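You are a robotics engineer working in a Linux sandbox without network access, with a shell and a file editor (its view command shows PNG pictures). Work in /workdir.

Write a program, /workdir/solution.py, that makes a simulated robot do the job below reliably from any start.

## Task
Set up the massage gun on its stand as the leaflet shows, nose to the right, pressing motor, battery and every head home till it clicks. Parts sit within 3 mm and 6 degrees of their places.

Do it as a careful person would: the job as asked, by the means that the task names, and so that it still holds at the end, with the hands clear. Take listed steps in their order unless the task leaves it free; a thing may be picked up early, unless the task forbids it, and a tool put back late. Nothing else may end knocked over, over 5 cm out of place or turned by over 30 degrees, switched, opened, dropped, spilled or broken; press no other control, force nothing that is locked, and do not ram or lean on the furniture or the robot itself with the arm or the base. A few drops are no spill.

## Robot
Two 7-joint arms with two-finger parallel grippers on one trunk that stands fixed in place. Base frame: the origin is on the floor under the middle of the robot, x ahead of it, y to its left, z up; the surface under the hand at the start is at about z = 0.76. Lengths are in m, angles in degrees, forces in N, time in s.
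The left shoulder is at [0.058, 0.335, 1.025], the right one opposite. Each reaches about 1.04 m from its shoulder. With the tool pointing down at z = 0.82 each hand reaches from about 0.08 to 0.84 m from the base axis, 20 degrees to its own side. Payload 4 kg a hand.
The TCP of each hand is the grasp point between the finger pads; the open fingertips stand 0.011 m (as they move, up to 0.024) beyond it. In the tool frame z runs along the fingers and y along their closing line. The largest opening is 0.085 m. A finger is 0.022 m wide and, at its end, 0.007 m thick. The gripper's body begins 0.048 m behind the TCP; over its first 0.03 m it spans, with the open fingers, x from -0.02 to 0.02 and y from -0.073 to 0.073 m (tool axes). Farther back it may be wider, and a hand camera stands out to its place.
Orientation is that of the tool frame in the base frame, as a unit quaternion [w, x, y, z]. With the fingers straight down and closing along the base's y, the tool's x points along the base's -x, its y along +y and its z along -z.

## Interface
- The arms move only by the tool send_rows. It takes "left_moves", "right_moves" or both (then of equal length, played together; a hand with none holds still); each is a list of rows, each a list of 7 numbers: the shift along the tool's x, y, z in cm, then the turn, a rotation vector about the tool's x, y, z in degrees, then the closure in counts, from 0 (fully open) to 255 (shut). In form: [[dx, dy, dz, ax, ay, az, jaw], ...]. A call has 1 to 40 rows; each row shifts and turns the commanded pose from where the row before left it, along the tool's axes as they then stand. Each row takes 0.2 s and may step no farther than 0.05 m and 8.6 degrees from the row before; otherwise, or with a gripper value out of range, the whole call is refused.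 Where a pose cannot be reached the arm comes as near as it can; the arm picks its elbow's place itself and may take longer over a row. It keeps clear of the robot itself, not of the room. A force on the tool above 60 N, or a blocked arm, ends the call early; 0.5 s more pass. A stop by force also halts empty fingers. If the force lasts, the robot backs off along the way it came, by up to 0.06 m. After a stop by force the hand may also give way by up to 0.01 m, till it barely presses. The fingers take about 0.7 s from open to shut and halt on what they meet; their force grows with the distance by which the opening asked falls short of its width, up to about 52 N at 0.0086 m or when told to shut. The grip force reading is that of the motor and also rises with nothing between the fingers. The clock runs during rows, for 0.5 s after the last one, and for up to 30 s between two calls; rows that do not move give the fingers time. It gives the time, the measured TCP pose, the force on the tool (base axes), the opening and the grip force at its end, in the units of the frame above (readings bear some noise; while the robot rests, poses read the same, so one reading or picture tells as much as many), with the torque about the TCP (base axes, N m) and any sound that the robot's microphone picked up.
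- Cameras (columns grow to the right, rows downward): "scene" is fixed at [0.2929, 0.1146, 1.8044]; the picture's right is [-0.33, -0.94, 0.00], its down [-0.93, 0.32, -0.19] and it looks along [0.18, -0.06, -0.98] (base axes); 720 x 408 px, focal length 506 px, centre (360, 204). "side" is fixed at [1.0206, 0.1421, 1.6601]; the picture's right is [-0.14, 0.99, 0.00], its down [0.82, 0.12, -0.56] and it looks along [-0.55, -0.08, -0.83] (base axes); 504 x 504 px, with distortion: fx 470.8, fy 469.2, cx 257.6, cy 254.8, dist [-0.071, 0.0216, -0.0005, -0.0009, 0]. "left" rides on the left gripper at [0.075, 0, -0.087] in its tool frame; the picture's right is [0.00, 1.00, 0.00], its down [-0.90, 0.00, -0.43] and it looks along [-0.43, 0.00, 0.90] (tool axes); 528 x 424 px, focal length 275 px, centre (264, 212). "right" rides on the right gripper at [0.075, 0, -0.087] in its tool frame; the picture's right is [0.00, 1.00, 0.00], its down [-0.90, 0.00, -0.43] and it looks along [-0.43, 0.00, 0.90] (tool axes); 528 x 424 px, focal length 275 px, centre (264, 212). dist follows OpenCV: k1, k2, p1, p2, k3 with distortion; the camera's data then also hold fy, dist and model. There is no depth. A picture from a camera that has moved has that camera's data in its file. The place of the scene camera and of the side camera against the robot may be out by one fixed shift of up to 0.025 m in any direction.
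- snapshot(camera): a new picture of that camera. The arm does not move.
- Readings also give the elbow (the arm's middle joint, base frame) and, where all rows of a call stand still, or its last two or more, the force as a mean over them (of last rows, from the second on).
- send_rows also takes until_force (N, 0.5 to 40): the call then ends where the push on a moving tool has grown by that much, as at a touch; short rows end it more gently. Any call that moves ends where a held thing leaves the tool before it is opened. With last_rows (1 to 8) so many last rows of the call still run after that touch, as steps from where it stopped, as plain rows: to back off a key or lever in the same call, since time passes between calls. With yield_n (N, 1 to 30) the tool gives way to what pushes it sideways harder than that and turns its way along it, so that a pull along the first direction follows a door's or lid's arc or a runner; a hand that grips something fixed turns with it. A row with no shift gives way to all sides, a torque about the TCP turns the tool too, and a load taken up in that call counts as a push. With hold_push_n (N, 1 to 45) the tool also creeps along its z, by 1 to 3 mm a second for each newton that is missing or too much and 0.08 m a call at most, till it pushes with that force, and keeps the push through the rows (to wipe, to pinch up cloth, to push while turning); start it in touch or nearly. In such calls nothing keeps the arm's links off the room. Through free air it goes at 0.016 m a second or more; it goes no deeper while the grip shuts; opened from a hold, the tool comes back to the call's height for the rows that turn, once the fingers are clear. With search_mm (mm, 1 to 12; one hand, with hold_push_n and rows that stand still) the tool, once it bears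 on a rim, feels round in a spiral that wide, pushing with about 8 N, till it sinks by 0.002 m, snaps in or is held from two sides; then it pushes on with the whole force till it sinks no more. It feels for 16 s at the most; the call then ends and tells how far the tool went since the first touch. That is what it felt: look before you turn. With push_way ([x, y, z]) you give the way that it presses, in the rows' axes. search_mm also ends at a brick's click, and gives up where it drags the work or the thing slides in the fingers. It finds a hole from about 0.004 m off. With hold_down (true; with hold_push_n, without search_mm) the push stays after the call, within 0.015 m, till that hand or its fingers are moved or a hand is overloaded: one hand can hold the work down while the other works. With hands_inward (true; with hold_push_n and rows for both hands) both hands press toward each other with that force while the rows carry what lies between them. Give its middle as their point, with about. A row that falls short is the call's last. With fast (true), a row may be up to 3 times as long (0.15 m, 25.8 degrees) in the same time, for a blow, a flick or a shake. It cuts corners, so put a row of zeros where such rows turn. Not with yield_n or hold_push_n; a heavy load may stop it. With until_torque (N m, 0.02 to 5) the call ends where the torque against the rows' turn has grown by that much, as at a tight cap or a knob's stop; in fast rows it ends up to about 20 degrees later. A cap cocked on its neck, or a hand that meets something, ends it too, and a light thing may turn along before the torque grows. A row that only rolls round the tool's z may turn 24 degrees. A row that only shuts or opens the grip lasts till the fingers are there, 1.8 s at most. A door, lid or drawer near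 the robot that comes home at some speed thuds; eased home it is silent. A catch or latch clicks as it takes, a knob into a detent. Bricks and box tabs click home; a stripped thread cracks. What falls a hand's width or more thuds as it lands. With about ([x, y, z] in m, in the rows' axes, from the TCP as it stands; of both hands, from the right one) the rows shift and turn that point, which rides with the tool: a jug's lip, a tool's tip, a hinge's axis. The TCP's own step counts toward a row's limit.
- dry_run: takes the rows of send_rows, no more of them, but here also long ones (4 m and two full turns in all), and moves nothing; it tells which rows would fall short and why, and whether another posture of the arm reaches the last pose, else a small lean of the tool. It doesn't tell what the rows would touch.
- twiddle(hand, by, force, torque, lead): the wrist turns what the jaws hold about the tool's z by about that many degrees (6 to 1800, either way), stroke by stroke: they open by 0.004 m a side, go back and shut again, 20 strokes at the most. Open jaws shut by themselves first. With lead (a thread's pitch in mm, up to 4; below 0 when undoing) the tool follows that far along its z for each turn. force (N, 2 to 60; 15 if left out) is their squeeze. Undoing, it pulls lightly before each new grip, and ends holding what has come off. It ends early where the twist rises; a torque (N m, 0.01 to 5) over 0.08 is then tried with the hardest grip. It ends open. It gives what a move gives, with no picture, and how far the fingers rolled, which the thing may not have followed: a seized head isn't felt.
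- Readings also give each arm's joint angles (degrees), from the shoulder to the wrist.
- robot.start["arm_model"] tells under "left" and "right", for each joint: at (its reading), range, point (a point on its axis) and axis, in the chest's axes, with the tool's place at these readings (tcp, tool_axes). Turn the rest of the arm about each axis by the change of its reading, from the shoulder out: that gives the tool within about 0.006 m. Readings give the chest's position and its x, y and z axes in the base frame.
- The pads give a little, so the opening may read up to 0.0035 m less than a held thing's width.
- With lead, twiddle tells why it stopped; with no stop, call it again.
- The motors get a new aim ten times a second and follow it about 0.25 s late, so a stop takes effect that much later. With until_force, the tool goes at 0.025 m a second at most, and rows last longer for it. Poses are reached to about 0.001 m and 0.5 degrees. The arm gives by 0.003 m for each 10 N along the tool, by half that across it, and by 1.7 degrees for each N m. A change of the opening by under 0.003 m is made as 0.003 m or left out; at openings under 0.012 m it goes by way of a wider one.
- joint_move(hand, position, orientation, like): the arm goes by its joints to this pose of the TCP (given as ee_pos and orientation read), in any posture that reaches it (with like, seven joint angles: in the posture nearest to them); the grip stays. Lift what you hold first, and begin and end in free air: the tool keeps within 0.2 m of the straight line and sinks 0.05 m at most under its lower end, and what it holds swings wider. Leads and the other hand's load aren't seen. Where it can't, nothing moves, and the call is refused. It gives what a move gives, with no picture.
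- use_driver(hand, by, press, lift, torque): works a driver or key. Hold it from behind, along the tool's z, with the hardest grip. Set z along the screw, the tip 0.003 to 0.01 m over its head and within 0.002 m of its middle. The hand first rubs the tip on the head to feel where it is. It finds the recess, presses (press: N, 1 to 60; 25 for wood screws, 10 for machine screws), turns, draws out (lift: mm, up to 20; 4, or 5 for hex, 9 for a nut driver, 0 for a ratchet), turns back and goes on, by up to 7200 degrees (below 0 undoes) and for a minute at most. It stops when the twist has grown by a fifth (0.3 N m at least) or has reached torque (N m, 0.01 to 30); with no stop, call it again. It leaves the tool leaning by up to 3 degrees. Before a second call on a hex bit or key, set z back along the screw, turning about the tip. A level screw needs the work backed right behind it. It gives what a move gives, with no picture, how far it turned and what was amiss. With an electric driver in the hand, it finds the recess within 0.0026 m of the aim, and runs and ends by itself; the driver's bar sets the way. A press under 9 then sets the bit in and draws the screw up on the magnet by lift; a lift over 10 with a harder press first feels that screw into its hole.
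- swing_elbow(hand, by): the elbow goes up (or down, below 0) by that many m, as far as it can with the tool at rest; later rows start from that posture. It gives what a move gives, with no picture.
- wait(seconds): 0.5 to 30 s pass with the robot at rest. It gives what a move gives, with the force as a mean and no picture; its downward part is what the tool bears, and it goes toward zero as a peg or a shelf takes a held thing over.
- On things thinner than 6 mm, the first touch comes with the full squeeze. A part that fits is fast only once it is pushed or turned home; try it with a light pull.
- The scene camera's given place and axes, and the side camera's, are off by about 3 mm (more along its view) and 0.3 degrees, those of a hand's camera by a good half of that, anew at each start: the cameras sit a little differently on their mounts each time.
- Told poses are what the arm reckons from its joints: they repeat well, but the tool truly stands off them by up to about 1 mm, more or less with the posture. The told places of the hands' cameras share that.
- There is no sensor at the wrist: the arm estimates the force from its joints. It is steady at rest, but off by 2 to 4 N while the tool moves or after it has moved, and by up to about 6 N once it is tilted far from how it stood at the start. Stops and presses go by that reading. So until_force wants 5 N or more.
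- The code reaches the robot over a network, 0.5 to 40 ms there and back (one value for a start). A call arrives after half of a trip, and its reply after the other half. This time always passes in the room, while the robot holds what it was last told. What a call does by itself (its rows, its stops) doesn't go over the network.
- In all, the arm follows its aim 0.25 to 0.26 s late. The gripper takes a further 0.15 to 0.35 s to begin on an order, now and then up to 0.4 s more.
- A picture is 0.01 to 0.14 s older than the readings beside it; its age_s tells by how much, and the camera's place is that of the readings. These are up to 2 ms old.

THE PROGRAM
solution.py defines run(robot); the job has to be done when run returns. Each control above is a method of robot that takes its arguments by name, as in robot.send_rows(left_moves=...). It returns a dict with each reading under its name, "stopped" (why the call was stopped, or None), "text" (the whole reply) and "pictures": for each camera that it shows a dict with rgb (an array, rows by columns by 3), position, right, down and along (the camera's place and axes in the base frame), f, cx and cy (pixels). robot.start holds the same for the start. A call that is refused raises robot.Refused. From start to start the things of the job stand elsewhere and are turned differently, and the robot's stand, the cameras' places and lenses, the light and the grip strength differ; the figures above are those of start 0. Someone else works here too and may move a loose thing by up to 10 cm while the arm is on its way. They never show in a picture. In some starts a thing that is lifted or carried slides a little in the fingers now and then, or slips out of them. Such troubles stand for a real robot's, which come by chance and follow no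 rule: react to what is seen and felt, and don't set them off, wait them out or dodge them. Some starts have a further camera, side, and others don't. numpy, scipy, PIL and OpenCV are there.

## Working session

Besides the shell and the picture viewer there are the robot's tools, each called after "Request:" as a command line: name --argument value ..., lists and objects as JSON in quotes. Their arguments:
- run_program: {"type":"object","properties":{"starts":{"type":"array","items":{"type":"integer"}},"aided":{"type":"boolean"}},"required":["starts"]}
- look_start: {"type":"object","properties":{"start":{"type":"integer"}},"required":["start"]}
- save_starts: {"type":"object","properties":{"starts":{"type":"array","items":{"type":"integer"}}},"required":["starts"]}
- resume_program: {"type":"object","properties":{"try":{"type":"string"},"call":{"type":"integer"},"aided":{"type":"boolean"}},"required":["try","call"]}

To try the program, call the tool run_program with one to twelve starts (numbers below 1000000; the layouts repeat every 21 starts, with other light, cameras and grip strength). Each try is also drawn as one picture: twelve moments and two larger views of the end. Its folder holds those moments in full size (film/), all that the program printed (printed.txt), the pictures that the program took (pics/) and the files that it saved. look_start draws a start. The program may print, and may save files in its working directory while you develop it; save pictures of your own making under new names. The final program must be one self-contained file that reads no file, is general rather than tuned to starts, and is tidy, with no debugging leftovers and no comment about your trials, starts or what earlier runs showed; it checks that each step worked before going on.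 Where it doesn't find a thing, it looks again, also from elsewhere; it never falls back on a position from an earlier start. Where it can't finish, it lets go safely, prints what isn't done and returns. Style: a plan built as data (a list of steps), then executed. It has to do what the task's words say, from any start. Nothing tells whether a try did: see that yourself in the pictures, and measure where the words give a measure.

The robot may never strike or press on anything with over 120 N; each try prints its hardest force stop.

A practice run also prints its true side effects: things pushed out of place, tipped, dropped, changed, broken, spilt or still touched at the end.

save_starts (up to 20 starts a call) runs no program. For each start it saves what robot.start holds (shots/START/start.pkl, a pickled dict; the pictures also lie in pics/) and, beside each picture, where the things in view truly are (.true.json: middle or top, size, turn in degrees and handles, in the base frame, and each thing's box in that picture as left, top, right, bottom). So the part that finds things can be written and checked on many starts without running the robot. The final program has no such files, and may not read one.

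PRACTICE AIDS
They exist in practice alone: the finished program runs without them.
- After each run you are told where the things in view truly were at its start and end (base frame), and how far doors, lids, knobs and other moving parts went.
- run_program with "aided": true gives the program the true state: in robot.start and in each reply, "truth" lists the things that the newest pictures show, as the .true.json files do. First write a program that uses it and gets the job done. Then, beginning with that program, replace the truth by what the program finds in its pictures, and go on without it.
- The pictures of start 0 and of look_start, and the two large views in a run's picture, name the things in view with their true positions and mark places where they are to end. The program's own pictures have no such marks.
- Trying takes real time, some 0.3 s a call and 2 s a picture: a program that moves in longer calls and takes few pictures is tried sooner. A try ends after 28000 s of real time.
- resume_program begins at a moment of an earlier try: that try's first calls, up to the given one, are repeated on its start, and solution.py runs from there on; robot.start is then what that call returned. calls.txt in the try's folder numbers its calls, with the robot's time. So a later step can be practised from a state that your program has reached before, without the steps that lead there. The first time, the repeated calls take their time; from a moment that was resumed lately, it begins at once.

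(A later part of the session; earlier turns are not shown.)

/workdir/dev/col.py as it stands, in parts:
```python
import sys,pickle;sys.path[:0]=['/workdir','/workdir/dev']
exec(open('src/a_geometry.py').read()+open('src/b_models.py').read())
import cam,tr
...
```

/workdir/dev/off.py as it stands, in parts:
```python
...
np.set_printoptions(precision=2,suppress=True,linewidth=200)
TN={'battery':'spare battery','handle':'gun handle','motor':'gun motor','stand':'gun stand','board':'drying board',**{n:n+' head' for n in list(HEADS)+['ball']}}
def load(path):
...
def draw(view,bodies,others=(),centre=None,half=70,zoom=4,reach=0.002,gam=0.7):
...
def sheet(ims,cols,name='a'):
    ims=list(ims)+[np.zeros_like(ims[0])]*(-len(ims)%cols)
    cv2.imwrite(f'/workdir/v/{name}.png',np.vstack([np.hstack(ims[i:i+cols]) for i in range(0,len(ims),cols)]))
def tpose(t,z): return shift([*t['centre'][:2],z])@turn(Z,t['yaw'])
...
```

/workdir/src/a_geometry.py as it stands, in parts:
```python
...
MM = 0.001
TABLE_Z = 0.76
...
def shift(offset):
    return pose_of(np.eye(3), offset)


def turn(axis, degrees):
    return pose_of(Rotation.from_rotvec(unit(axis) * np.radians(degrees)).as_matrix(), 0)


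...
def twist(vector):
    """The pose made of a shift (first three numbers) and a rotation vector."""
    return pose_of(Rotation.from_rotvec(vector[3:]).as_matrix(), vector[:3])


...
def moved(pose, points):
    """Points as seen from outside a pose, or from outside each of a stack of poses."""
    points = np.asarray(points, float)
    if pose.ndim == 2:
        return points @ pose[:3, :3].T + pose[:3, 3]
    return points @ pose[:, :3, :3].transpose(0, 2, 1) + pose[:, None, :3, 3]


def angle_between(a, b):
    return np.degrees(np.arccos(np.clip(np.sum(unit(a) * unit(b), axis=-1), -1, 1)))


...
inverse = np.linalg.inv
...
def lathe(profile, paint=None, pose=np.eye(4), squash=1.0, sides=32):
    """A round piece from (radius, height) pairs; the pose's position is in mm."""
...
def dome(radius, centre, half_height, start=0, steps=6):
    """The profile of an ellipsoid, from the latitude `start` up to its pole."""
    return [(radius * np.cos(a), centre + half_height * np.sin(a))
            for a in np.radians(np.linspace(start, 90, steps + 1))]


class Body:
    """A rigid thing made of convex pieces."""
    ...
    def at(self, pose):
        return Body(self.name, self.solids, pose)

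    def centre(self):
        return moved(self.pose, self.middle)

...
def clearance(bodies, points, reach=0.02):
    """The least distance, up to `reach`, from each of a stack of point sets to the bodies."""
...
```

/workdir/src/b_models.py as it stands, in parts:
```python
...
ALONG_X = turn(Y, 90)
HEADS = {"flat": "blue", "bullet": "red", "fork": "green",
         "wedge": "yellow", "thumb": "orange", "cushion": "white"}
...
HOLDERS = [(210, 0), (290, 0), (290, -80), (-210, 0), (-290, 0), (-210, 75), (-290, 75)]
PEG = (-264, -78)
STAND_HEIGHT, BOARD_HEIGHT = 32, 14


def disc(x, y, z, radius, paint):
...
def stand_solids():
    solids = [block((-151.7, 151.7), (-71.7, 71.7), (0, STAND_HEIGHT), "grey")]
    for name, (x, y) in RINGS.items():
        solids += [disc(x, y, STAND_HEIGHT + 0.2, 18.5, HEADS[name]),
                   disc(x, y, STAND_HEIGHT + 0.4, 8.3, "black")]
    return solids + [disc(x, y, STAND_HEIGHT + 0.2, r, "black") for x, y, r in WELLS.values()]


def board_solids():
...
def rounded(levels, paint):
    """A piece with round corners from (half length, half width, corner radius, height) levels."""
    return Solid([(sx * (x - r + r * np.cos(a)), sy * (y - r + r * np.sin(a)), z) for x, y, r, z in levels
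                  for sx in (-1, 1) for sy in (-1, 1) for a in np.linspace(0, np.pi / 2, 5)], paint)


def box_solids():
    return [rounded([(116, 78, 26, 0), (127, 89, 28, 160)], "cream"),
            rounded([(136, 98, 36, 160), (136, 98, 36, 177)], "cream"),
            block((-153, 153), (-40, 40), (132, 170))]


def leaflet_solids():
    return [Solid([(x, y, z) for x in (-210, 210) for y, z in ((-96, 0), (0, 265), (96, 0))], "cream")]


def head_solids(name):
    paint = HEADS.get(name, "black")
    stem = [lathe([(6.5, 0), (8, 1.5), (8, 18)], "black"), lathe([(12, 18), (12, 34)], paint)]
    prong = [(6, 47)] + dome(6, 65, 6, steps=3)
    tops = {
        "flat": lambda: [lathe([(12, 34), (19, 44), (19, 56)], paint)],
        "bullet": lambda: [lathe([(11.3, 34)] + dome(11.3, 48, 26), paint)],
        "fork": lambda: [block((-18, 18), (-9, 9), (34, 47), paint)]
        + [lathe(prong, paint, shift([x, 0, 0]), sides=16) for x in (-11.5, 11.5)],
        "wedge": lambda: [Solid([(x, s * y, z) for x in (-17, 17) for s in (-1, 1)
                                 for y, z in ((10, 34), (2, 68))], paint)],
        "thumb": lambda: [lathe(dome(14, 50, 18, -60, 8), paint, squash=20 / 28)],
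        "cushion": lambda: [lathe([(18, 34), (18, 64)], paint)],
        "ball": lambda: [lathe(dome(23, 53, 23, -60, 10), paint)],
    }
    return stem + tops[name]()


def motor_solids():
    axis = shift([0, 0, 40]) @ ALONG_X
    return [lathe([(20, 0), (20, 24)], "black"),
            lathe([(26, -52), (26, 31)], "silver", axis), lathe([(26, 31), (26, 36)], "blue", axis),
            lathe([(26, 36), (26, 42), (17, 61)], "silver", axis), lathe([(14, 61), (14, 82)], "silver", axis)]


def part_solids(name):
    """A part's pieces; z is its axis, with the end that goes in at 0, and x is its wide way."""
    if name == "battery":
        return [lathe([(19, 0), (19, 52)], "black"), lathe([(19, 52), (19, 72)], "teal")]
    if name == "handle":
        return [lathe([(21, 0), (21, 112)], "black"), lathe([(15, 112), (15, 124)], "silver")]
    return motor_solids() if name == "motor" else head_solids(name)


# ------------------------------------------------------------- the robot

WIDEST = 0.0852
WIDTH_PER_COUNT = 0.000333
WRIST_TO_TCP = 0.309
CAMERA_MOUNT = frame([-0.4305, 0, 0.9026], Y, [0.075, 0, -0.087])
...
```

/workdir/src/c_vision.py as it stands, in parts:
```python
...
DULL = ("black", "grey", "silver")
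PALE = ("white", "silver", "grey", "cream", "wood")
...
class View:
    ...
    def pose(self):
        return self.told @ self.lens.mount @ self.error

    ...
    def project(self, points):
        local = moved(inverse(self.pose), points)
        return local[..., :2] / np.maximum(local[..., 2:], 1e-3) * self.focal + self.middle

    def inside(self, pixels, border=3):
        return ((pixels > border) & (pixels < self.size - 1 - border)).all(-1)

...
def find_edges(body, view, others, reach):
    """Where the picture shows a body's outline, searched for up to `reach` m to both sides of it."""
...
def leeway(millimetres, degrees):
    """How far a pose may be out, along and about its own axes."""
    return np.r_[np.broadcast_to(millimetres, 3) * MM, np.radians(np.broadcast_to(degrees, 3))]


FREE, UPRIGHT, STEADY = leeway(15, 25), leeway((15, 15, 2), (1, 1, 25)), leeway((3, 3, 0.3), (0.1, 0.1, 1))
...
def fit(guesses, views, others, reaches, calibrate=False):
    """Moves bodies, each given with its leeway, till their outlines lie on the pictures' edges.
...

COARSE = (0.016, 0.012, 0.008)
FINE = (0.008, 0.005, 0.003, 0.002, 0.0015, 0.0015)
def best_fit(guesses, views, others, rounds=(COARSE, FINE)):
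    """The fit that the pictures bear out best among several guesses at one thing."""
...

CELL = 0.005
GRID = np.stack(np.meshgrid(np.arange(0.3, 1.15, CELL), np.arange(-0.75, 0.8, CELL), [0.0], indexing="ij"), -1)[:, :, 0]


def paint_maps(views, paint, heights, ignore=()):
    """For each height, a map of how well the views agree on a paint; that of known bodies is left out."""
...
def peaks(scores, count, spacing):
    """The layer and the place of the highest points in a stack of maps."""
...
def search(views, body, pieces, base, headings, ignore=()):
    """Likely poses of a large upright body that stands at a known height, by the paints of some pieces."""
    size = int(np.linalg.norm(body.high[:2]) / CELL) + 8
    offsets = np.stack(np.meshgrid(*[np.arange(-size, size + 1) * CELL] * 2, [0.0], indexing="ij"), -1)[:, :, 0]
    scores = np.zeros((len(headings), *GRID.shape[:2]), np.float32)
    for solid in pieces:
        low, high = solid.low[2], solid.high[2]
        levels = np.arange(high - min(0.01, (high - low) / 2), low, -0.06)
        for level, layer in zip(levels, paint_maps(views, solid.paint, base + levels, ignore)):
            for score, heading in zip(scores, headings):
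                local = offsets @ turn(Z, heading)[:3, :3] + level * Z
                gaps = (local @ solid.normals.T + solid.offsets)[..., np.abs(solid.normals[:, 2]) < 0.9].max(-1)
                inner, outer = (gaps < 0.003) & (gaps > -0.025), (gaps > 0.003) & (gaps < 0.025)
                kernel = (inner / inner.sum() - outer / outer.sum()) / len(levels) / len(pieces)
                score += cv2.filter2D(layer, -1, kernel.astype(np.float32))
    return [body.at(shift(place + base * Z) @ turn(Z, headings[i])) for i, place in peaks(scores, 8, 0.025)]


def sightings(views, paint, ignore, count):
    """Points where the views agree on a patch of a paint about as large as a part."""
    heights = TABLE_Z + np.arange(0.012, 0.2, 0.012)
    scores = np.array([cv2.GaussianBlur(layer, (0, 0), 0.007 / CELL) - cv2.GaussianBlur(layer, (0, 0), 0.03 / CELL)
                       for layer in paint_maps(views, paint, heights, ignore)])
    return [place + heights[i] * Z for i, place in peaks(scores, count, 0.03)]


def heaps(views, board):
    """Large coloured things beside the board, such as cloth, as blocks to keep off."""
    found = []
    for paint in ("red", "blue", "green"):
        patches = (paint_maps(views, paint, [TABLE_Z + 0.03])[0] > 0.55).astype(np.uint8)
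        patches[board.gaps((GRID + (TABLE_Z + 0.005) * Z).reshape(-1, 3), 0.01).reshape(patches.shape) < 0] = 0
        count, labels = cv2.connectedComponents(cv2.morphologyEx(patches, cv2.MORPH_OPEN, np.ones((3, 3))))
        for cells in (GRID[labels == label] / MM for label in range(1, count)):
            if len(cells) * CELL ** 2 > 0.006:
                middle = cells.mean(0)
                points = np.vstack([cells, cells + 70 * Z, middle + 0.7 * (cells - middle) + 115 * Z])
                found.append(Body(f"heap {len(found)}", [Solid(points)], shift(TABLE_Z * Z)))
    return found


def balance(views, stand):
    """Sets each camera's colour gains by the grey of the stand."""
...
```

```bash
cd /workdir/src && python3 - <<'EOF'
s=open('c_vision.py').read()
s=s.replace('''    return [body.at(shift(place + base * Z) @ turn(Z, headings[i])) for i, place in peaks(scores, 8, 0.025)]
''','''    guesses = [body.at(shift(place + base * Z) @ turn(Z, headings[i])) for i, place in peaks(scores, 12, 0.025)]
    return [guess for guess in guesses if guess.solids[0].paint == "wood" or all(
        np.linalg.norm(guess.centre() - known.centre()) > 0.18 for known in ignore)][:8]
''')
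s+='''def part_guesses(part, views, known, near=None):
    """Poses worth trying for a part: in the holders, and standing or lying wherever its paint shows."""
    board = next(body for body in known if body.name == "board")
    kind = PARTS[part.name]
    spins = range(0, kind.symmetry, 45) if kind.symmetry else [0]
    seats = {"motor": [(*PEG, 26)], "battery": [], "handle": []}.get(part.name, [(x, y, 20) for x, y in HOLDERS])
    guesses = [(part.at(board.pose @ shift(np.array(seat) * MM) @ turn(Z, angle)), UPRIGHT)
               for seat in seats for angle in spins]
    lying = [turn(Z, heading) @ rest for heading in range(0, 360, 30) for rest in kind.rests]
    for point in sightings(views, kind.paint, known, 3 if kind.paint not in PALE else 6, near):
        guesses += [(part.at(shift(point) @ attitude @ shift(-np.array(kind.patch) * MM)), FREE)
                    for attitude in [turn(Z, angle) for angle in spins] + lying]
    return [(guess, give) for guess, give in guesses
            if (near is None or np.linalg.norm(guess.centre() - near) < NEARBY)
            and clearance(known, guess.centre()[None]) > 0
            and moved(guess.pose, guess.corners)[:, 2].min() > TABLE_Z - 0.025]


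'''
s=s.replace('''def sightings(views, paint, ignore, count):''','''def sightings(views, paint, ignore, count, near):''')
s=s.replace('''    return [place + heights[i] * Z for i, place in peaks(scores, count, 0.03)]''','''    if near is not None:
        scores[:, np.linalg.norm(GRID[..., :2] - near[:2], axis=-1) > NEARBY] = 0
    return [place + heights[i] * Z for i, place in peaks(scores, count, 0.03)]''')
s=s.replace("CELL = 0.005\n","CELL = 0.005\nNEARBY = 0.16\n")
open('c_vision.py','w').write(s)
s=open('b_models.py').read()
s=s.replace('''# ------------------------------------------------------------- the robot
''','''# paint, patch: what marks a part out and where; symmetry: the turn about its axis after which it
# looks the same (0 if it is round); rests: how it lies when it has fallen over.
Kind = namedtuple("Kind", "paint patch symmetry rests")
PARTS = {
    "battery": Kind("teal", (0, 0, 62), 0, [turn(X, 90)]),
    "handle": Kind("silver", (0, 0, 121), 0, [turn(X, 90)]),
    "motor": Kind("silver", (5, 0, 45), 360, [turn(X, 102), turn(X, -102)]),
    "ball": Kind("black", (0, 0, 53), 0, [turn(X, 73)]),
    "flat": Kind("blue", (0, 0, 44), 0, [turn(X, 75)]),
    "bullet": Kind("red", (0, 0, 44), 0, [turn(X, 92)]),
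    "fork": Kind("green", (0, 0, 42), 180, [turn(X, 100)]),
    "wedge": Kind("yellow", (0, 0, 44), 180, [turn(X, 103)]),
    "thumb": Kind("orange", (0, 0, 44), 180, [turn(X, 93)]),
    "cushion": Kind("white", (0, 0, 48), 0, [turn(X, 90)]),
}


# ------------------------------------------------------------- the robot
''')
open('b_models.py','w').write(s)
EOF
cd /workdir; cat >> dev/off.py <<'EOF'
WIDE=(0.04,0.025,0.016)
LEVEL=leeway((15,15,0.3),(0.05,0.05,10))
def big(rig,V):
    vs=[v for v in V if v.tag=='survey'];W=[]
    for name,solids,idx,base,hs in (('stand',stand_solids(),[1,3,5,7,9,11],.774,np.arange(0,360,5)),('board',board_solids(),[0],.76,np.arange(-180,0,3)),('box',box_solids(),[0,1],.76,np.arange(-90,90,6)),('leaflet',leaflet_solids(),[0],.76,np.arange(-150,-30,4))):
        G=search(vs,Body(name,solids),[solids[i] for i in idx],base,hs,W)
        f=best_fit([(g,LEVEL) for g in G],vs,W,(WIDE,FINE[:4]))
        if name=='stand':
            balance(vs,f.body);f=fit([(f.body,LEVEL)],[v for v in V if v.tag in('survey','gun stand')],[],FINE,True)[0]
        W.append(f.body)
    return W
EOF
cat > dev/t7.py <<'EOF'
exec(open('/workdir/dev/off.py').read())
out={}
for s in map(int,sys.argv[1:]):
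    rig,V,T=load(glob.glob(f'runs/*_start{s}/log.pkl')[-1] if 0 else f'runs/009_start{s}/log.pkl')
    vs=[v for v in V if v.tag=='survey'];W=big(rig,V)
    for n in ['flat','bullet','fork','wedge','thumb','battery','motor','cushion','handle','ball']:
        t=time.time();G=part_guesses(Body(n,part_solids(n)),vs,W);t1=time.time()-t
        f=best_fit(G,vs,W);W.append(f.body);tt=T[TN[n]]
        line=f"{s} {n:8s} n{len(G)} t{t1:.1f}/{time.time()-t:.1f} ev{f.evidence:.0f} q{f.quality:.2f} err{(f.body.centre()-tt['centre'])*1000} tilt{angle_between(f.body.pose[:3,2],Z):.0f}/{tt['tilt']}"
        cl=[v for v in V if v.tag==TN[n]]
        if cl:
            f=fit([(f.body,FREE)],cl,W[:-1],FINE)[0];W[-1]=f.body
            line+=f" | q{f.quality:.2f} err{(f.body.centre()-tt['centre'])*1000} tilt{angle_between(f.body.pose[:3,2],Z):.1f}"
        print(line)
    pickle.dump([(b.name,b.pose) for b in W],open(f'/tmp/W{s}.pkl','wb'))
EOF
(python3 dev/t7.py 0 1 > /tmp/o1 &  python3 dev/t7.py 2 4 > /tmp/o2; wait); cat /tmp/o1 /tmp/o2
```

```text
0 flat     n46 t0.3/1.7 ev84 q0.55 err[ 0.49 -1.1  -1.59] tilt75/75 | q0.60 err[ 0.16 -1.27 -2.2 ] tilt73.3
0 bullet   n44 t0.4/1.7 ev78 q0.80 err[ 0.19 -0.58 -0.92] tilt1/0 | q0.83 err[-0.37 -0.92 -0.69] tilt0.3
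0 fork     n60 t0.3/2.9 ev56 q0.31 err[-0.19 -0.13 -0.65] tilt101/100 | q0.27 err[-0.8  -0.35 -1.97] tilt98.2
0 wedge    n60 t0.4/2.7 ev62 q0.73 err[1.61 0.14 2.11] tilt0/0 | q0.69 err[1.47 0.47 0.33] tilt0.4
0 thumb    n52 t0.4/2.7 ev76 q0.80 err[ 1.66 -0.12  0.71] tilt0/0
0 battery  n27 t0.4/1.5 ev69 q0.30 err[ 2.14  0.14 -0.99] tilt90/90 | q0.33 err[ 2.23 -0.26 -0.49] tilt89.9
0 motor    n192 t0.5/12.2 ev22 q0.07 err[  0.54 -10.49  -0.19] tilt0/0 | q0.13 err[  0.6  -10.31  -1.  ] tilt1.4
0 cushion  n81 t0.5/3.8 ev73 q0.67 err[ 1.2   0.72 -4.37] tilt1/0
0 handle   n69 t0.5/3.2 ev158 q0.44 err[-0.25 -0.82 -0.34] tilt1/0 | q0.38 err[-0.05 -1.31 -2.17] tilt0.1
0 ball     n28 t0.5/1.9 ev50 q0.54 err[1.92 0.55 0.18] tilt2/0 | q0.71 err[ 1.38  0.3  -0.66] tilt0.7
1 flat     n45 t0.4/2.2 ev63 q0.44 err[ 0.71 -1.13  0.91] tilt76/75 | q0.55 err[ 0.09 -0.21 -0.13] tilt74.7
1 bullet   n44 t0.4/2.2 ev63 q0.84 err[0.84 0.04 0.91] tilt0/0 | q0.83 err[0.02 0.4  0.57] tilt0.4
1 fork     n72 t0.4/3.7 ev90 q0.45 err[ 0.53 -0.07 -0.09] tilt123/123 | q0.47 err[0.37 0.28 0.09] tilt123.3
1 wedge    n72 t0.4/3.2 ev75 q0.62 err[ 0.52 -0.23  1.54] tilt0/0 | q0.69 err[ 0.14 -0.73  1.36] tilt0.2
1 thumb    n68 t0.4/3.1 ev84 q0.83 err[ 0.46 -0.4   1.87] tilt1/0
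1 battery  n26 t0.4/1.5 ev16 q0.09 err[ 2.93 -1.71  1.11] tilt79/77 | q-0.02 err[ 0.76 -0.83  1.35] tilt75.4
1 motor    n200 t0.5/10.7 ev111 q0.25 err[  0.34 -10.95   0.32] tilt0/0 | q0.18 err[  0.25 -10.72  -0.27] tilt1.1
1 cushion  n77 t0.4/3.7 ev102 q0.85 err[ 1.06  0.24 -4.42] tilt2/0
1 handle   n72 t0.4/2.8 ev26 q0.13 err[ 67.61 652.57 -80.77] tilt90/0 | q-0.26 err[ 67.51 652.25 -80.77] tilt89.7
1 ball     n33 t0.4/2.1 ev57 q0.51 err[ 0.49 -0.23  0.78] tilt0/0 | q0.57 err[ 0.62 -0.66 -0.24] tilt0.3
2 flat     n46 t0.4/1.8 ev103 q0.83 err[ 0.02 -0.46 -2.8 ] tilt1/0 | q0.84 err[-0.3  -0.79 -3.28] tilt1.5
2 bullet   n45 t0.3/1.7 ev62 q0.86 err[-0.31 -0.62 -0.54] tilt0/0 | q0.80 err[-0.7  -0.24 -0.72] tilt0.5
2 fork     n64 t0.3/3.0 ev56 q0.38 err[-0.06 -1.33 -1.66] tilt86/90 | q0.33 err[ 0.12  0.15 -0.66] tilt90.4
2 wedge    n68 t0.4/3.1 ev54 q0.52 err[ 0.23 -0.21  0.44] tilt0/0 | q0.63 err[-0.25  0.53  0.79] tilt0.3
2 thumb    n64 t0.4/3.1 ev80 q0.77 err[ 0.05 -0.23  0.51] tilt0/0
2 battery  n25 t0.4/1.5 ev95 q0.51 err[ 0.52 -1.78 -0.75] tilt88/90 | q0.53 err[-0.25 -1.63 -0.42] tilt89.7
2 motor    n192 t0.5/12.0 ev5 q0.01 err[ -0.67 -10.43  -0.13] tilt1/0 | q0.06 err[ -0.77 -10.65  -1.07] tilt1.7
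2 cushion  n71 t0.4/3.4 ev63 q0.50 err[-0.04 -0.13 -5.56] tilt0/0
2 handle   n73 t0.5/3.1 ev16 q0.13 err[ 623.91 -119.6    44.25] tilt22/0 | q0.00 err[ 623.91 -119.6    44.25] tilt22.0
2 ball     n14 t0.4/1.3 ev58 q0.52 err[-0.28 -0.15 -0.44] tilt0/0 | q0.50 err[ 0.09  0.81 -0.96] tilt0.3
4 flat     n46 t0.4/2.1 ev88 q0.83 err[ 0.7   1.18 -2.91] tilt2/0 | q0.92 err[ 0.65 -1.8  -4.19] tilt4.5
4 bullet   n43 t0.4/2.2 ev86 q0.65 err[-0.37  0.03 -0.59] tilt94/92 | q0.65 err[ 0.84 -0.37 -2.32] tilt92.1
4 fork     n72 t0.4/3.7 ev45 q0.49 err[ 0.33  0.66 -0.6 ] tilt0/0 | q0.30 err[ 1.26  0.03 -1.23] tilt0.2
4 wedge    n57 t0.4/2.7 ev71 q0.55 err[-0.41  0.82  1.16] tilt0/0 | q0.63 err[0.08 1.47 0.03] tilt0.6
4 thumb    n64 t0.4/3.1 ev84 q0.80 err[0.36 1.1  1.07] tilt1/0
4 battery  n25 t0.3/1.3 ev19 q0.24 err[ 0.99  1.11 -2.12] tilt85/90 | q0.34 err[ 1.3  -1.59 -1.5 ] tilt90.1
4 motor    n192 t0.5/10.9 ev45 q0.10 err[ 0.15 -9.89 -0.3 ] tilt0/0 | q0.10 err[  0.05 -10.7   -0.32] tilt0.2
4 cushion  n80 t0.4/3.2 ev87 q0.71 err[ 0.11  1.38 -4.88] tilt1/0
4 handle   n76 t0.4/3.1 ev66 q0.28 err[ 1.18 -0.58  2.35] tilt2/0 | q0.37 err[ 0.92  1.07 -2.53] tilt0.3
4 ball     n10 t0.4/1.1 ev55 q0.50 err[ 0.67  1.15 -0.34] tilt0/0 | q0.47 err[ 1.23  1.48 -1.43] tilt0.4
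```

```bash
cd /workdir; cat > dev/t8.py <<'EOF'
exec(open('/workdir/dev/off.py').read())
ims=[]
def best_view(V,b,elev):
    c=b.centre();ok=[v for v in V if v.inside(v.project(c),40) and v.project(c)[1]<235 and (c-v.eye)@v.pose[:3,2]>0]
    return min(ok,key=lambda v:np.linalg.norm(v.eye-c)/0.2+abs(90-angle_between(v.eye-c,Z)-elev)/15+(v.side==blur)*0.5)
for s,names,blur in ((0,['cushion','thumb','wedge','fork','flat','motor'],''),(2,['flat','cushion','handle','fork','battery','motor'],'')):
    rig,V,T=load(f'runs/009_start{s}/log.pkl');W=big(rig,V)
    P=dict(pickle.load(open(f'/tmp/W{s}.pkl','rb')))
    for n in names:
        b=Body(n,part_solids(n),P[n]);t=T[TN[n]]
        if t['tilt']==0 and n!='motor':
            p=P[n][:2,3] if n!='handle' else t['centre'][:2]
            b=b.at(shift([*p,t['foot_top_z'][0]])@turn(Z,t['yaw']))
        v=best_view(V,b,35 if t['tilt']==0 else 70);d=np.linalg.norm(v.eye-b.centre());h=int(275*(0.085 if n in('motor','handle') else 0.05)/d)
        ims.append(cv2.resize(draw(v,[b],W,half=h,zoom=int(420/2/h)+1,reach=0.004),(420,420),interpolation=cv2.INTER_AREA))
sheet(ims,4)
EOF
python3 dev/t8.py
```

```text
(no output)
```

View /workdir/v/a.png

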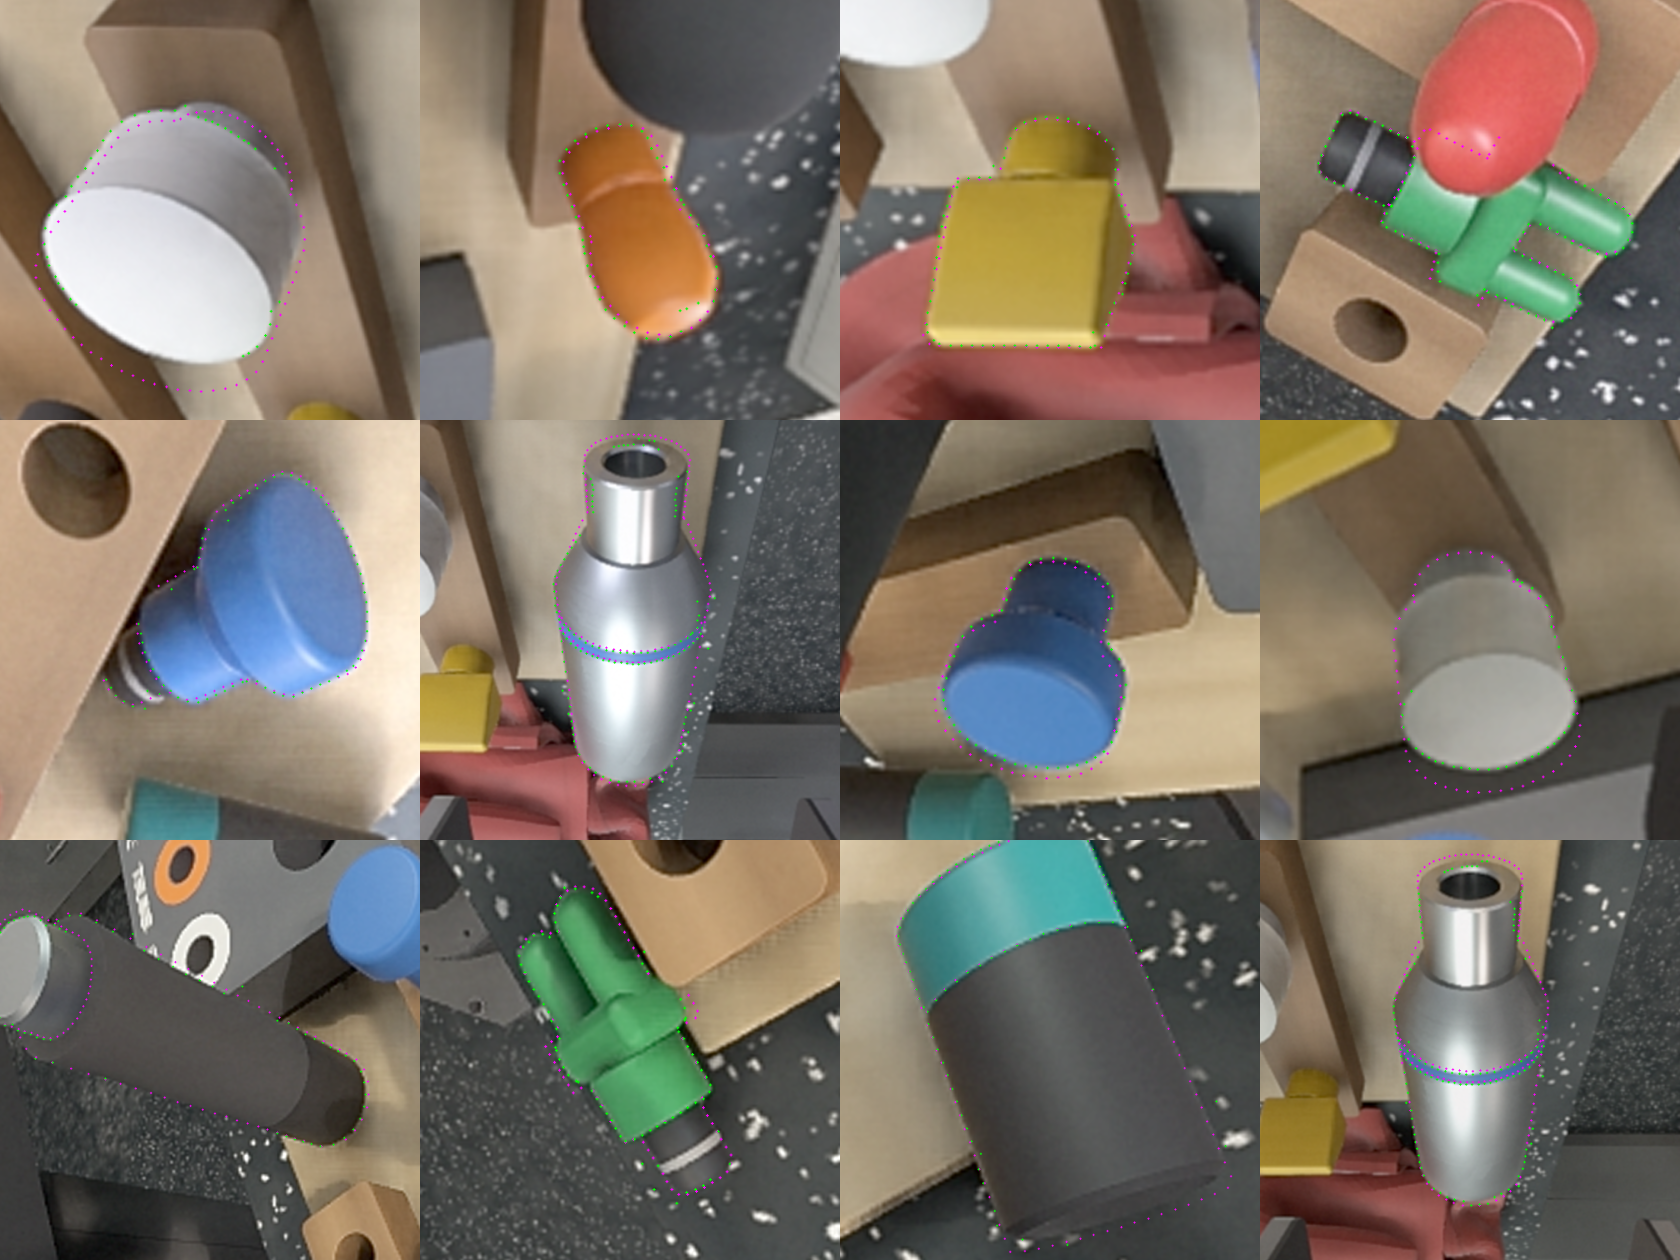

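```bash
cd /workdir; cat > dev/shape.py <<'EOF'
exec(open('/workdir/dev/off.py').read())
from scipy.optimize import least_squares
def stem(p,c): return [lathe([(6.5,0),(8,1.5),(8,18)],'black'),lathe([(p['cr'],18),(p['cr'],34)],c)]
AX=lambda p:shift([0,0,p.get('az',40)])@ALONG_X
M={
'flat':(dict(cr=12,r0=12,z0=34,r=19,z1=43,z2=52,r3=17,z3=54.5),lambda p:stem(p,'blue')+[lathe([(p['r0'],p['z0']),(p['r'],p['z1']),(p['r'],p['z2']),(p['r3'],p['z3'])],'blue')]),
'cushion':(dict(cr=12,r0=15,z0=34,r=18,z1=38,z2=58,r3=12,z3=60),lambda p:stem(p,'white')+[lathe([(p['r0'],p['z0']),(p['r'],p['z1']),(p['r'],p['z2']),(p['r3'],p['z3'])],'white')]),
'bullet':(dict(cr=12,r=11.3,z1=48,r2=9.8,r3=6.5,r4=3,z=74),lambda p:stem(p,'red')+[lathe([(p['r'],34),(p['r'],p['z1']),(p['r2'],60),(p['r3'],69),(p['r4'],72.5),(0,p['z'])],'red')]),
'thumb':(dict(cr=12,r0=11,r1=13.5,r=14,r2=13,r3=9,r4=5,z=68,sq=14.3),lambda p:stem(p,'orange')+[lathe([(p['r0'],34),(p['r1'],42),(p['r'],50),(p['r2'],57),(p['r3'],63.5),(p['r4'],66.5),(0,p['z'])],'orange',squash=p['sq']/20)]),
'wedge':(dict(cr=12,x=17,y0=10,y1=2.5,z=68,z0=34,x1=17),lambda p:stem(p,'yellow')+[rounded([(p['x'],p['y0'],1.5,p['z0']),(p['x1'],p['y1'],1.5,p['z'])],'yellow')]),
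'fork':(dict(cr=12,x=18,y=9,c=4,z0=34,z1=47,e=2,px=11.5,pr=6,z=71),lambda p:stem(p,'green')+[rounded([(p['x']-p['e'],p['y']-p['e'],p['c']-p['e']/2,p['z0']),(p['x'],p['y'],p['c'],p['z0']+p['e']),(p['x'],p['y'],p['c'],p['z1']-p['e']),(p['x']-p['e'],p['y']-p['e'],p['c']-p['e']/2,p['z1'])],'green')]+[lathe([(p['pr'],46)]+dome(p['pr'],p['z']-p['pr'],p['pr'],steps=3),'green',shift([x,0,0]),sides=16) for x in (-p['px'],p['px'])]),
'ball':(dict(cr=12,r=23,z=53),lambda p:stem(p,'black')+[lathe(dome(p['r'],p['z'],p['r'],-60,10),'black')]),
'battery':(dict(r=19,c=2,zb=52,z=72,ct=1),lambda p:[lathe([(p['r']-p['c'],0),(p['r'],p['c']),(p['r'],p['zb'])],'black'),lathe([(p['r'],p['zb']),(p['r'],p['z']-p['ct']),(p['r']-p['ct'],p['z'])],'teal')]),
'handle':(dict(r=21,c=2,zb=112,z=124,ct=1.5,sr=15,cb=1),lambda p:[lathe([(p['r']-p['c'],0),(p['r'],p['c']),(p['r'],p['zb']-p['cb']),(p['r']-p['cb'],p['zb'])],'black'),lathe([(p['sr'],p['zb']),(p['sr'],p['z']-p['ct']),(p['sr']-p['ct'],p['z'])],'silver')]),
'motor':(dict(r=26,xb=-52,cb=3,x0=31,x1=36,xc=42,xe=61,rc=17,rn=14,xn=80,rb=8.3,rr=26),lambda p:[lathe([(20,0),(20,24)],'black'),lathe([(p['r']-p['cb'],p['xb']),(p['r'],p['xb']+p['cb']),(p['r'],p['x0'])],'silver',AX(p)),lathe([(p['rr'],p['x0']),(p['rr'],p['x1'])],'blue',AX(p)),lathe([(p['r'],p['x1']),(p['r'],p['xc']),(p['rc'],p['xe'])],'silver',AX(p)),lathe([(p['rn'],p['xe']),(p['rn'],p['xn'])],'silver',AX(p)),lathe([(p['rb'],p['xn']),(p['rb'],p['xn']+.2)],'black',AX(p))]),
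}
D=[]
for s in (0,1,2,4):
    rig,V,T=load(f'runs/009_start{s}/log.pkl');W=big(rig,V)
    P=dict(pickle.load(open(f'/tmp/W{s}.pkl','rb')));P['handle']=tpose(T['gun handle'],.774)
    D.append((V,T,W,P))
for n in sys.argv[1:]:
    p0,mk=M[n];p=dict(p0);keys=list(p);inst=[]
    for V,T,W,P in D:
        t=T[TN[n]];pose=P[n].copy();up=t['tilt']==0
        if up: pose=shift([*pose[:2,3],t['foot_top_z'][0]])@turn(Z,t['yaw'])
        if n=='motor': pose=W[1].pose@shift(np.array([*PEG,26])*MM)
        b=Body(n,mk(p),pose);c=b.centre()
        vs=[v for v in V if v.inside(v.project(c),15) and 0<(c-v.eye)@v.pose[:3,2]<0.33]
        O=W+[Body(k,part_solids(k),P[k]) for k in PARTS if k!=n]
        inst.append([pose,vs,O,leeway((3,3,.02),(.02,.02,1)) if up and n!='motor' else leeway((.3,1,.02),(.02,.02,1)) if up else leeway(3,3)])
    for it in range(4):
        data=[]
        for I in inst:
            f=fit([(Body(n,mk(p),I[0]),I[3])],I[1],I[2],(0.005,0.003,0.002)) [0];I[0]=f.body.pose
            for v in I[1]:
                e=find_edges(f.body,v,I[2],0.004 if it<2 else 0.0025);k=e.weights>0.25
                if k.sum()<8: continue
                loc=moved(inverse(f.body.pose),e.points[k])
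                px=v.project(e.points[k])
                own=np.array([[abs(cv2.pointPolygonTest(cv2.convexHull(v.project(moved(f.body.pose,sd.points)).astype(np.float32)),tuple(map(float,q)),True))+1000*abs(max(sd.normals@l+sd.offsets)) for sd in f.body.solids] for q,l in zip(px,loc)]).argmin(1)
                data.append((I,v,v.pose.copy(),px+e.normals[k]*e.offsets[k,None],own,e.weights[k],np.linalg.norm(v.eye-f.body.centre())/v.focal/MM))
        def res(x):
            sol=mk(dict(zip(keys,x[:len(keys)])));tw=x[len(keys):].reshape(-1,6);out=[]
            for I,v,vp,q,own,w,sc in data:
                i=[id(j) for j in inst].index(id(I));pose=inverse(vp)@I[0]@twist(tw[i]*I[3])
                H=[]
                for sd in sol:
                    l=moved(pose,sd.points);H.append(cv2.convexHull((l[:,:2]/l[:,2:]*v.focal+v.middle).astype(np.float32)))
                out+=[cv2.pointPolygonTest(H[o],tuple(map(float,u)),True)*sc*ww for u,o,ww in zip(q,own,w)]
            return np.r_[out,(x[:len(keys)]-[p0[k] for k in keys])*0.15,tw.ravel()*.3]
        x=np.r_[[p[k] for k in keys],np.zeros(6*len(inst))]
        def jac(x):
            r=res(x);return np.array([(res(x+0.05*e)-r)/0.05 for e in np.eye(len(x))]).T
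        r=least_squares(res,x,jac,loss='soft_l1',f_scale=0.25,max_nfev=4)
        p=dict(zip(keys,r.x[:len(keys)]))
        for I,tw in zip(inst,r.x[len(keys):].reshape(-1,6)): I[0]=I[0]@twist(tw*I[3])
    print(n,len(r.fun),'mad',round(np.median(abs(r.fun)),2),{k:round(float(v),1) for k,v in p.items()},flush=True)
EOF
(python3 dev/shape.py flat cushion bullet thumb wedge > /tmp/o1 2>&1 &  python3 dev/shape.py fork ball battery handle motor > /tmp/o2 2>&1; wait); cat /tmp/o1 /tmp/o2
```

```text
flat 1894 mad 0.11 {'cr': 11.9, 'r0': 11.9, 'z0': 34.2, 'r': 18.8, 'z1': 41.8, 'z2': 53.8, 'r3': 17.4, 'z3': 55.6}
cushion 1009 mad 0.09 {'cr': 11.7, 'r0': 15.0, 'z0': 34.0, 'r': 18.1, 'z1': 32.8, 'z2': 57.8, 'r3': 12.0, 'z3': 60.0}
bullet 1841 mad 0.12 {'cr': 11.8, 'r': 10.9, 'z1': 52.7, 'r2': 9.9, 'r3': 6.7, 'r4': 3.9, 'z': 73.7}
thumb 877 mad 0.14 {'cr': 12.0, 'r0': 12.3, 'r1': 13.1, 'r': 13.9, 'r2': 13.5, 'r3': 10.1, 'r4': 7.1, 'z': 68.0, 'sq': 15.5}
wedge 1585 mad 0.11 {'cr': 12.0, 'x': 17.2, 'y0': 11.1, 'y1': 3.3, 'z': 67.0, 'z0': 35.8, 'x1': 16.8}
fork 1999 mad 0.13 {'cr': 11.9, 'x': 17.7, 'y': 8.7, 'c': 3.5, 'z0': 34.3, 'z1': 46.7, 'e': 2.2, 'px': 11.5, 'pr': 6.1, 'z': 70.4}
ball 1106 mad 0.07 {'cr': 11.8, 'r': 22.9, 'z': 52.8}
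battery 1481 mad 0.09 {'r': 18.7, 'c': 1.9, 'zb': 49.9, 'z': 71.3, 'ct': 1.1}
handle 2305 mad 0.12 {'r': 20.6, 'c': 1.5, 'zb': 112.0, 'z': 123.9, 'ct': 1.4, 'sr': 14.9, 'cb': 0.0}
motor 2166 mad 0.12 {'r': 26.0, 'xb': -51.7, 'cb': 2.2, 'x0': 30.3, 'x1': 35.2, 'xc': 42.4, 'xe': 58.3, 'rc': 16.0, 'rn': 13.6, 'xn': 79.9, 'rb': 7.9, 'rr': 26.2}
```

```bash
cd /workdir/src && python3 - <<'EOF'
s=open('b_models.py').read()
a=s.index('def head_solids');b=s.index('# paint, patch')
s=s[:a]+'''def head_solids(name):
    paint = HEADS.get(name, "black")
    stem = [lathe([(6.5, 0), (8, 1.5), (8, 18)], "black"), lathe([(12, 18), (12, 34)], paint)]
    if name == "fork":
        prong = [(6, 46)] + dome(6, 64.6, 6, steps=3)
        yoke = [(15.7, 6.7, 2.5, 34), (17.8, 8.8, 3.5, 36.3), (17.8, 8.8, 3.5, 44.6), (15.7, 6.7, 2.5, 46.8)]
        return stem + [rounded(yoke, paint)] + [lathe(prong, paint, shift([x, 0, 0]), sides=16) for x in (-11.5, 11.5)]
    if name == "wedge":
        return stem + [rounded([(17, 11.1, 1.5, 35), (17, 3.2, 1.5, 67.2)], paint)]
    profile = {
        "flat": [(12, 34), (18.9, 42), (18.9, 54), (17.4, 55.8)],
        "bullet": [(11, 34), (11, 52.5), (9.9, 60), (6.7, 69), (3.9, 72.5), (0, 73.8)],
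        "thumb": [(12, 34), (13.3, 42), (14, 50), (13.4, 57), (10.2, 63.5), (7, 66.5), (0, 68)],
        "cushion": [(18, 33.5), (18, 58), (10, 60)],
        "ball": dome(23, 53, 23, -60, 10),
    }[name]
    return stem + [lathe(profile, paint, squash=0.76 if name == "thumb" else 1)]


def motor_solids():
    axis = shift([0, 0, NOSE[2]]) @ ALONG_X
    return [lathe([(20, 0), (20, 24)], "black"),
            lathe([(23.8, -52), (26, -49.8), (26, 30)], "silver", axis), lathe([(26.2, 30), (26.2, 35)], "blue", axis),
            lathe([(26, 35), (26, 42.4), (16, 58.3)], "silver", axis),
            lathe([(13.8, 58.3), (13.8, NOSE[0])], "silver", axis),
            lathe([(8.2, NOSE[0]), (8.2, NOSE[0] + 0.2)], "black", axis)]


def part_solids(name):
    """A part's pieces; z is its axis, with the end that goes in at 0, and x is its wide way."""
    if name == "battery":
        return [lathe([(17, 0), (18.9, 2), (18.9, 50)], "black"), lathe([(18.9, 50), (18.9, 70.5), (17.8, 71.6)], "teal")]
    if name == "handle":
        return [lathe([(19.3, 0), (20.8, 1.5), (20.8, SHOULDER)], "black"),
                lathe([(15, SHOULDER), (15, 122.6), (13.6, 124)], "silver")]
    return motor_solids() if name == "motor" else head_solids(name)


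'''+s[b:]
s=s.replace("STAND_HEIGHT, BOARD_HEIGHT = 32, 14","STAND_HEIGHT, BOARD_HEIGHT = 32, 14\nSHOULDER = 112\nNOSE = (80, 0, 40)")
open('b_models.py','w').write(s)
s=open('c_vision.py').read()
a=s.index('def sightings');b=s.index('def heaps')
s=s[:a]+'''def sightings(views, paint, heights, ignore, near):
    """Points where the views agree on a patch of a paint about as large as a part."""
    scores = np.array([cv2.GaussianBlur(layer, (0, 0), 0.006 / CELL) - cv2.GaussianBlur(layer, (0, 0), 0.022 / CELL)
                       for layer in paint_maps(views, paint, heights, ignore)])
    if near is not None:
        scores[:, np.linalg.norm(GRID[..., :2] - near[:2], axis=-1) > NEARBY] = 0
    return [place + heights[i] * Z for i, place in peaks(scores, 8 if paint in PALE + DULL else 3, 0.03)]


'''+s[b:]
a=s.index('def part_guesses')
s=s[:a]+'''def locate(part, views, known, near=None):
    """The best fit of a part: tried in the holders, and standing or lying wherever its paint shows."""
    board = next(body for body in known if body.name == "board")
    kind = PARTS[part.name]
    patch = np.array(kind.patch) * MM
    standing = [turn(Z, angle) for angle in range(0, kind.symmetry or 1, 45)]
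    lying = [turn(Z, heading) @ rest for heading in range(0, 360, 30) for rest in kind.rests]
    seats = {"motor": [(*PEG, 26)], "battery": [], "handle": []}.get(part.name, [(x, y, 20) for x, y in HOLDERS])

    def in_holders():
        return [(board.pose @ shift(np.array(seat) * MM) @ attitude, UPRIGHT) for seat in seats for attitude in standing]

    def at_sightings(attitudes, heights):
        return [(shift(point) @ attitude @ shift(-patch), FREE)
                for point in sightings(views, kind.paint, TABLE_Z + heights, known, near) for attitude in attitudes]

    best = None
    for stage in (in_holders, lambda: at_sightings(standing, patch[2] + np.arange(0, 0.05, 0.007)),
                  lambda: at_sightings(lying, np.arange(0.012, 0.085, 0.009))):
        guesses = [(part.at(pose), give) for pose, give in stage()]
        found = best_fit([(guess, give) for guess, give in guesses if clearance(known, guess.centre()[None]) > 0
                          and (near is None or np.linalg.norm(guess.centre() - near) < NEARBY)], views, known)
        if found and (best is None or found.evidence > best.evidence):
            best = found
        if best and best.quality > CERTAIN:
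            break
    return best


'''
s=s.replace('COARSE = (0.016','CERTAIN, LIKELY = 0.5, 0.15\nCOARSE = (0.016')
open('c_vision.py','w').write(s)
s=open('../dev/t7.py').read()
s=s.replace("G=part_guesses(Body(n,part_solids(n)),vs,W);t1=time.time()-t","f=locate(Body(n,part_solids(n)),vs,W)").replace("f=best_fit(G,vs,W);","").replace("n{len(G)} t{t1:.1f}/","t")
open('../dev/t7.py','w').write(s)
EOF
cd /workdir; (python3 dev/t7.py 0 1 > /tmp/o1 2>&1 &  python3 dev/t7.py 2 4 > /tmp/o2 2>&1; wait); cat /tmp/o1 /tmp/o2 | grep -E "motor|handle|battery|fork|flat|cushion|Error|line"
```

```text
0 flat     t1.8 ev83 q0.55 err[ 0.95 -0.52 -1.64] tilt75/75 | q0.67 err[ 0.51 -0.71 -1.72] tilt74.2
0 fork     t3.0 ev65 q0.36 err[-0.15 -0.09 -0.48] tilt101/100 | q0.35 err[-0.34 -0.42 -1.08] tilt99.0
0 battery  t1.3 ev71 q0.31 err[ 0.92 -0.23 -1.28] tilt90/90 | q0.46 err[ 0.74 -0.4  -1.05] tilt90.2
0 motor    t22.9 ev26 q0.07 err[  0.7  -10.63   0.57] tilt0/0 | q0.26 err[  0.88 -10.06  -0.59] tilt1.1
0 cushion  t0.4 ev78 q0.68 err[ 1.59 -0.01 -1.98] tilt0/0
0 handle   t3.9 ev161 q0.45 err[ 0.1  -0.33 -1.33] tilt0/0 | q0.40 err[-0.04 -0.66 -0.5 ] tilt0.1
1 flat     t1.9 ev64 q0.44 err[ 0.62 -0.38  1.05] tilt76/75 | q0.56 err[0.05 0.15 0.46] tilt75.0
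1 fork     t3.6 ev89 q0.47 err[ 0.69 -0.08  0.05] tilt123/123 | q0.58 err[0.48 0.31 0.26] tilt123.2
1 battery  t1.3 ev24 q0.20 err[-14.69  10.11 -15.75] tilt15/77 | q-0.38 err[-17.13   7.44 -17.27] tilt14.8
1 motor    t18.6 ev113 q0.23 err[  0.39 -11.01   0.65] tilt0/0 | q0.32 err[  0.41 -11.29   0.29] tilt1.5
1 cushion  t0.3 ev112 q0.83 err[ 0.41 -0.25 -0.9 ] tilt0/0
1 handle   t4.1 ev25 q0.13 err[ 68.2  653.74 -81.23] tilt89/0 | q-0.30 err[ 69.16 653.13 -81.55] tilt87.6
2 flat     t0.4 ev111 q0.87 err[-0.23 -0.75 -0.88] tilt0/0 | q0.89 err[-0.5  -0.22 -0.94] tilt0.1
2 fork     t2.9 ev64 q0.44 err[-0.08 -0.96 -1.42] tilt86/90 | q0.49 err[ 0.18  0.09 -0.53] tilt89.9
2 battery  t1.4 ev97 q0.53 err[ 0.43 -0.75 -0.08] tilt90/90 | q0.62 err[ 0.11 -0.3  -0.05] tilt90.7
2 motor    t22.9 ev22 q0.05 err[ -0.68 -11.08   0.  ] tilt0/0 | q0.21 err[ -0.5  -10.38  -0.71] tilt1.3
2 cushion  t3.2 ev64 q0.48 err[ 0.04 -0.23 -2.23] tilt0/0
2 handle   t4.1 ev112 q0.47 err[ 0.23 -0.58  0.03] tilt1/0 | q0.38 err[-0.79 -0.41 -0.5 ] tilt0.1
4 flat     t0.4 ev92 q0.84 err[ 0.05  1.08 -0.79] tilt0/0 | q0.93 err[ 0.58  0.24 -1.66] tilt0.7
4 fork     t0.9 ev62 q0.71 err[ 0.09  0.56 -0.49] tilt0/0 | q0.67 err[ 1.25 -0.04 -0.95] tilt0.1
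4 battery  t1.1 ev16 q0.20 err[ 0.1   0.82 -1.19] tilt89/90 | q0.38 err[ 0.9  -0.27 -1.32] tilt91.4
4 motor    t19.5 ev58 q0.12 err[  0.22 -10.41  -0.04] tilt1/0 | q0.24 err[  0.26 -10.73  -0.21] tilt0.3
4 cushion  t0.2 ev82 q0.61 err[ 0.04  1.04 -1.22] tilt0/0
4 handle   t3.3 ev73 q0.32 err[ 0.34  0.45 -0.43] tilt0/0 | q0.39 err[ 0.92  0.23 -1.31] tilt0.3
```

```bash
cd /workdir; cat > dev/t9.py <<'EOF'
exec(open('/workdir/dev/off.py').read())
rig,V,T=load('runs/009_start1/log.pkl');W=big(rig,V);vs=[v for v in V if v.tag=='survey']
h=Body('handle',part_solids('handle'),tpose(T['gun handle'],.774))
print(fit([(h,UPRIGHT)],vs,W,FINE)[0][1:],h.centre())
print(sightings(vs,'silver',TABLE_Z+.121+np.arange(0,0.05,0.007),W,None))
ims=[draw(v,[h],W,half=50,zoom=4,gam=1) for v in vs[3:]]+[draw(v,[h],W,half=100,zoom=2,gam=1) for v in V if v.tag=='spare battery'][:1]
rig,V,T=load('runs/009_start2/log.pkl');W=big(rig,V);vs=[v for v in V if v.tag=='survey']
m=Body('motor',part_solids('motor'),dict(pickle.load(open('/tmp/W2.pkl','rb')))['motor'])
ims+=[draw(v,[m],W,half=50,zoom=4,gam=1) for v in vs[:3]]+[draw(v,[m],W,half=100,zoom=2,gam=1) for v in V if v.tag=='gun motor'][:1]
sheet(ims,4)
EOF
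python3 dev/t9.py
```

```text
(np.float64(87.74627215770683), np.float64(0.4768819139005806)) [ 0.71 -0.33  0.84]
[array([1.15, 0.14, 0.92]), array([ 0.9 , -0.06,  0.93]), array([ 0.36, -0.3 ,  0.9 ]), array([ 0.48, -0.48,  0.89]), array([0.48, 0.34, 0.88]), array([ 0.39, -0.28,  0.93]), array([ 1.15, -0.18,  0.91]), array([0.68, 0.56, 0.93])]
```

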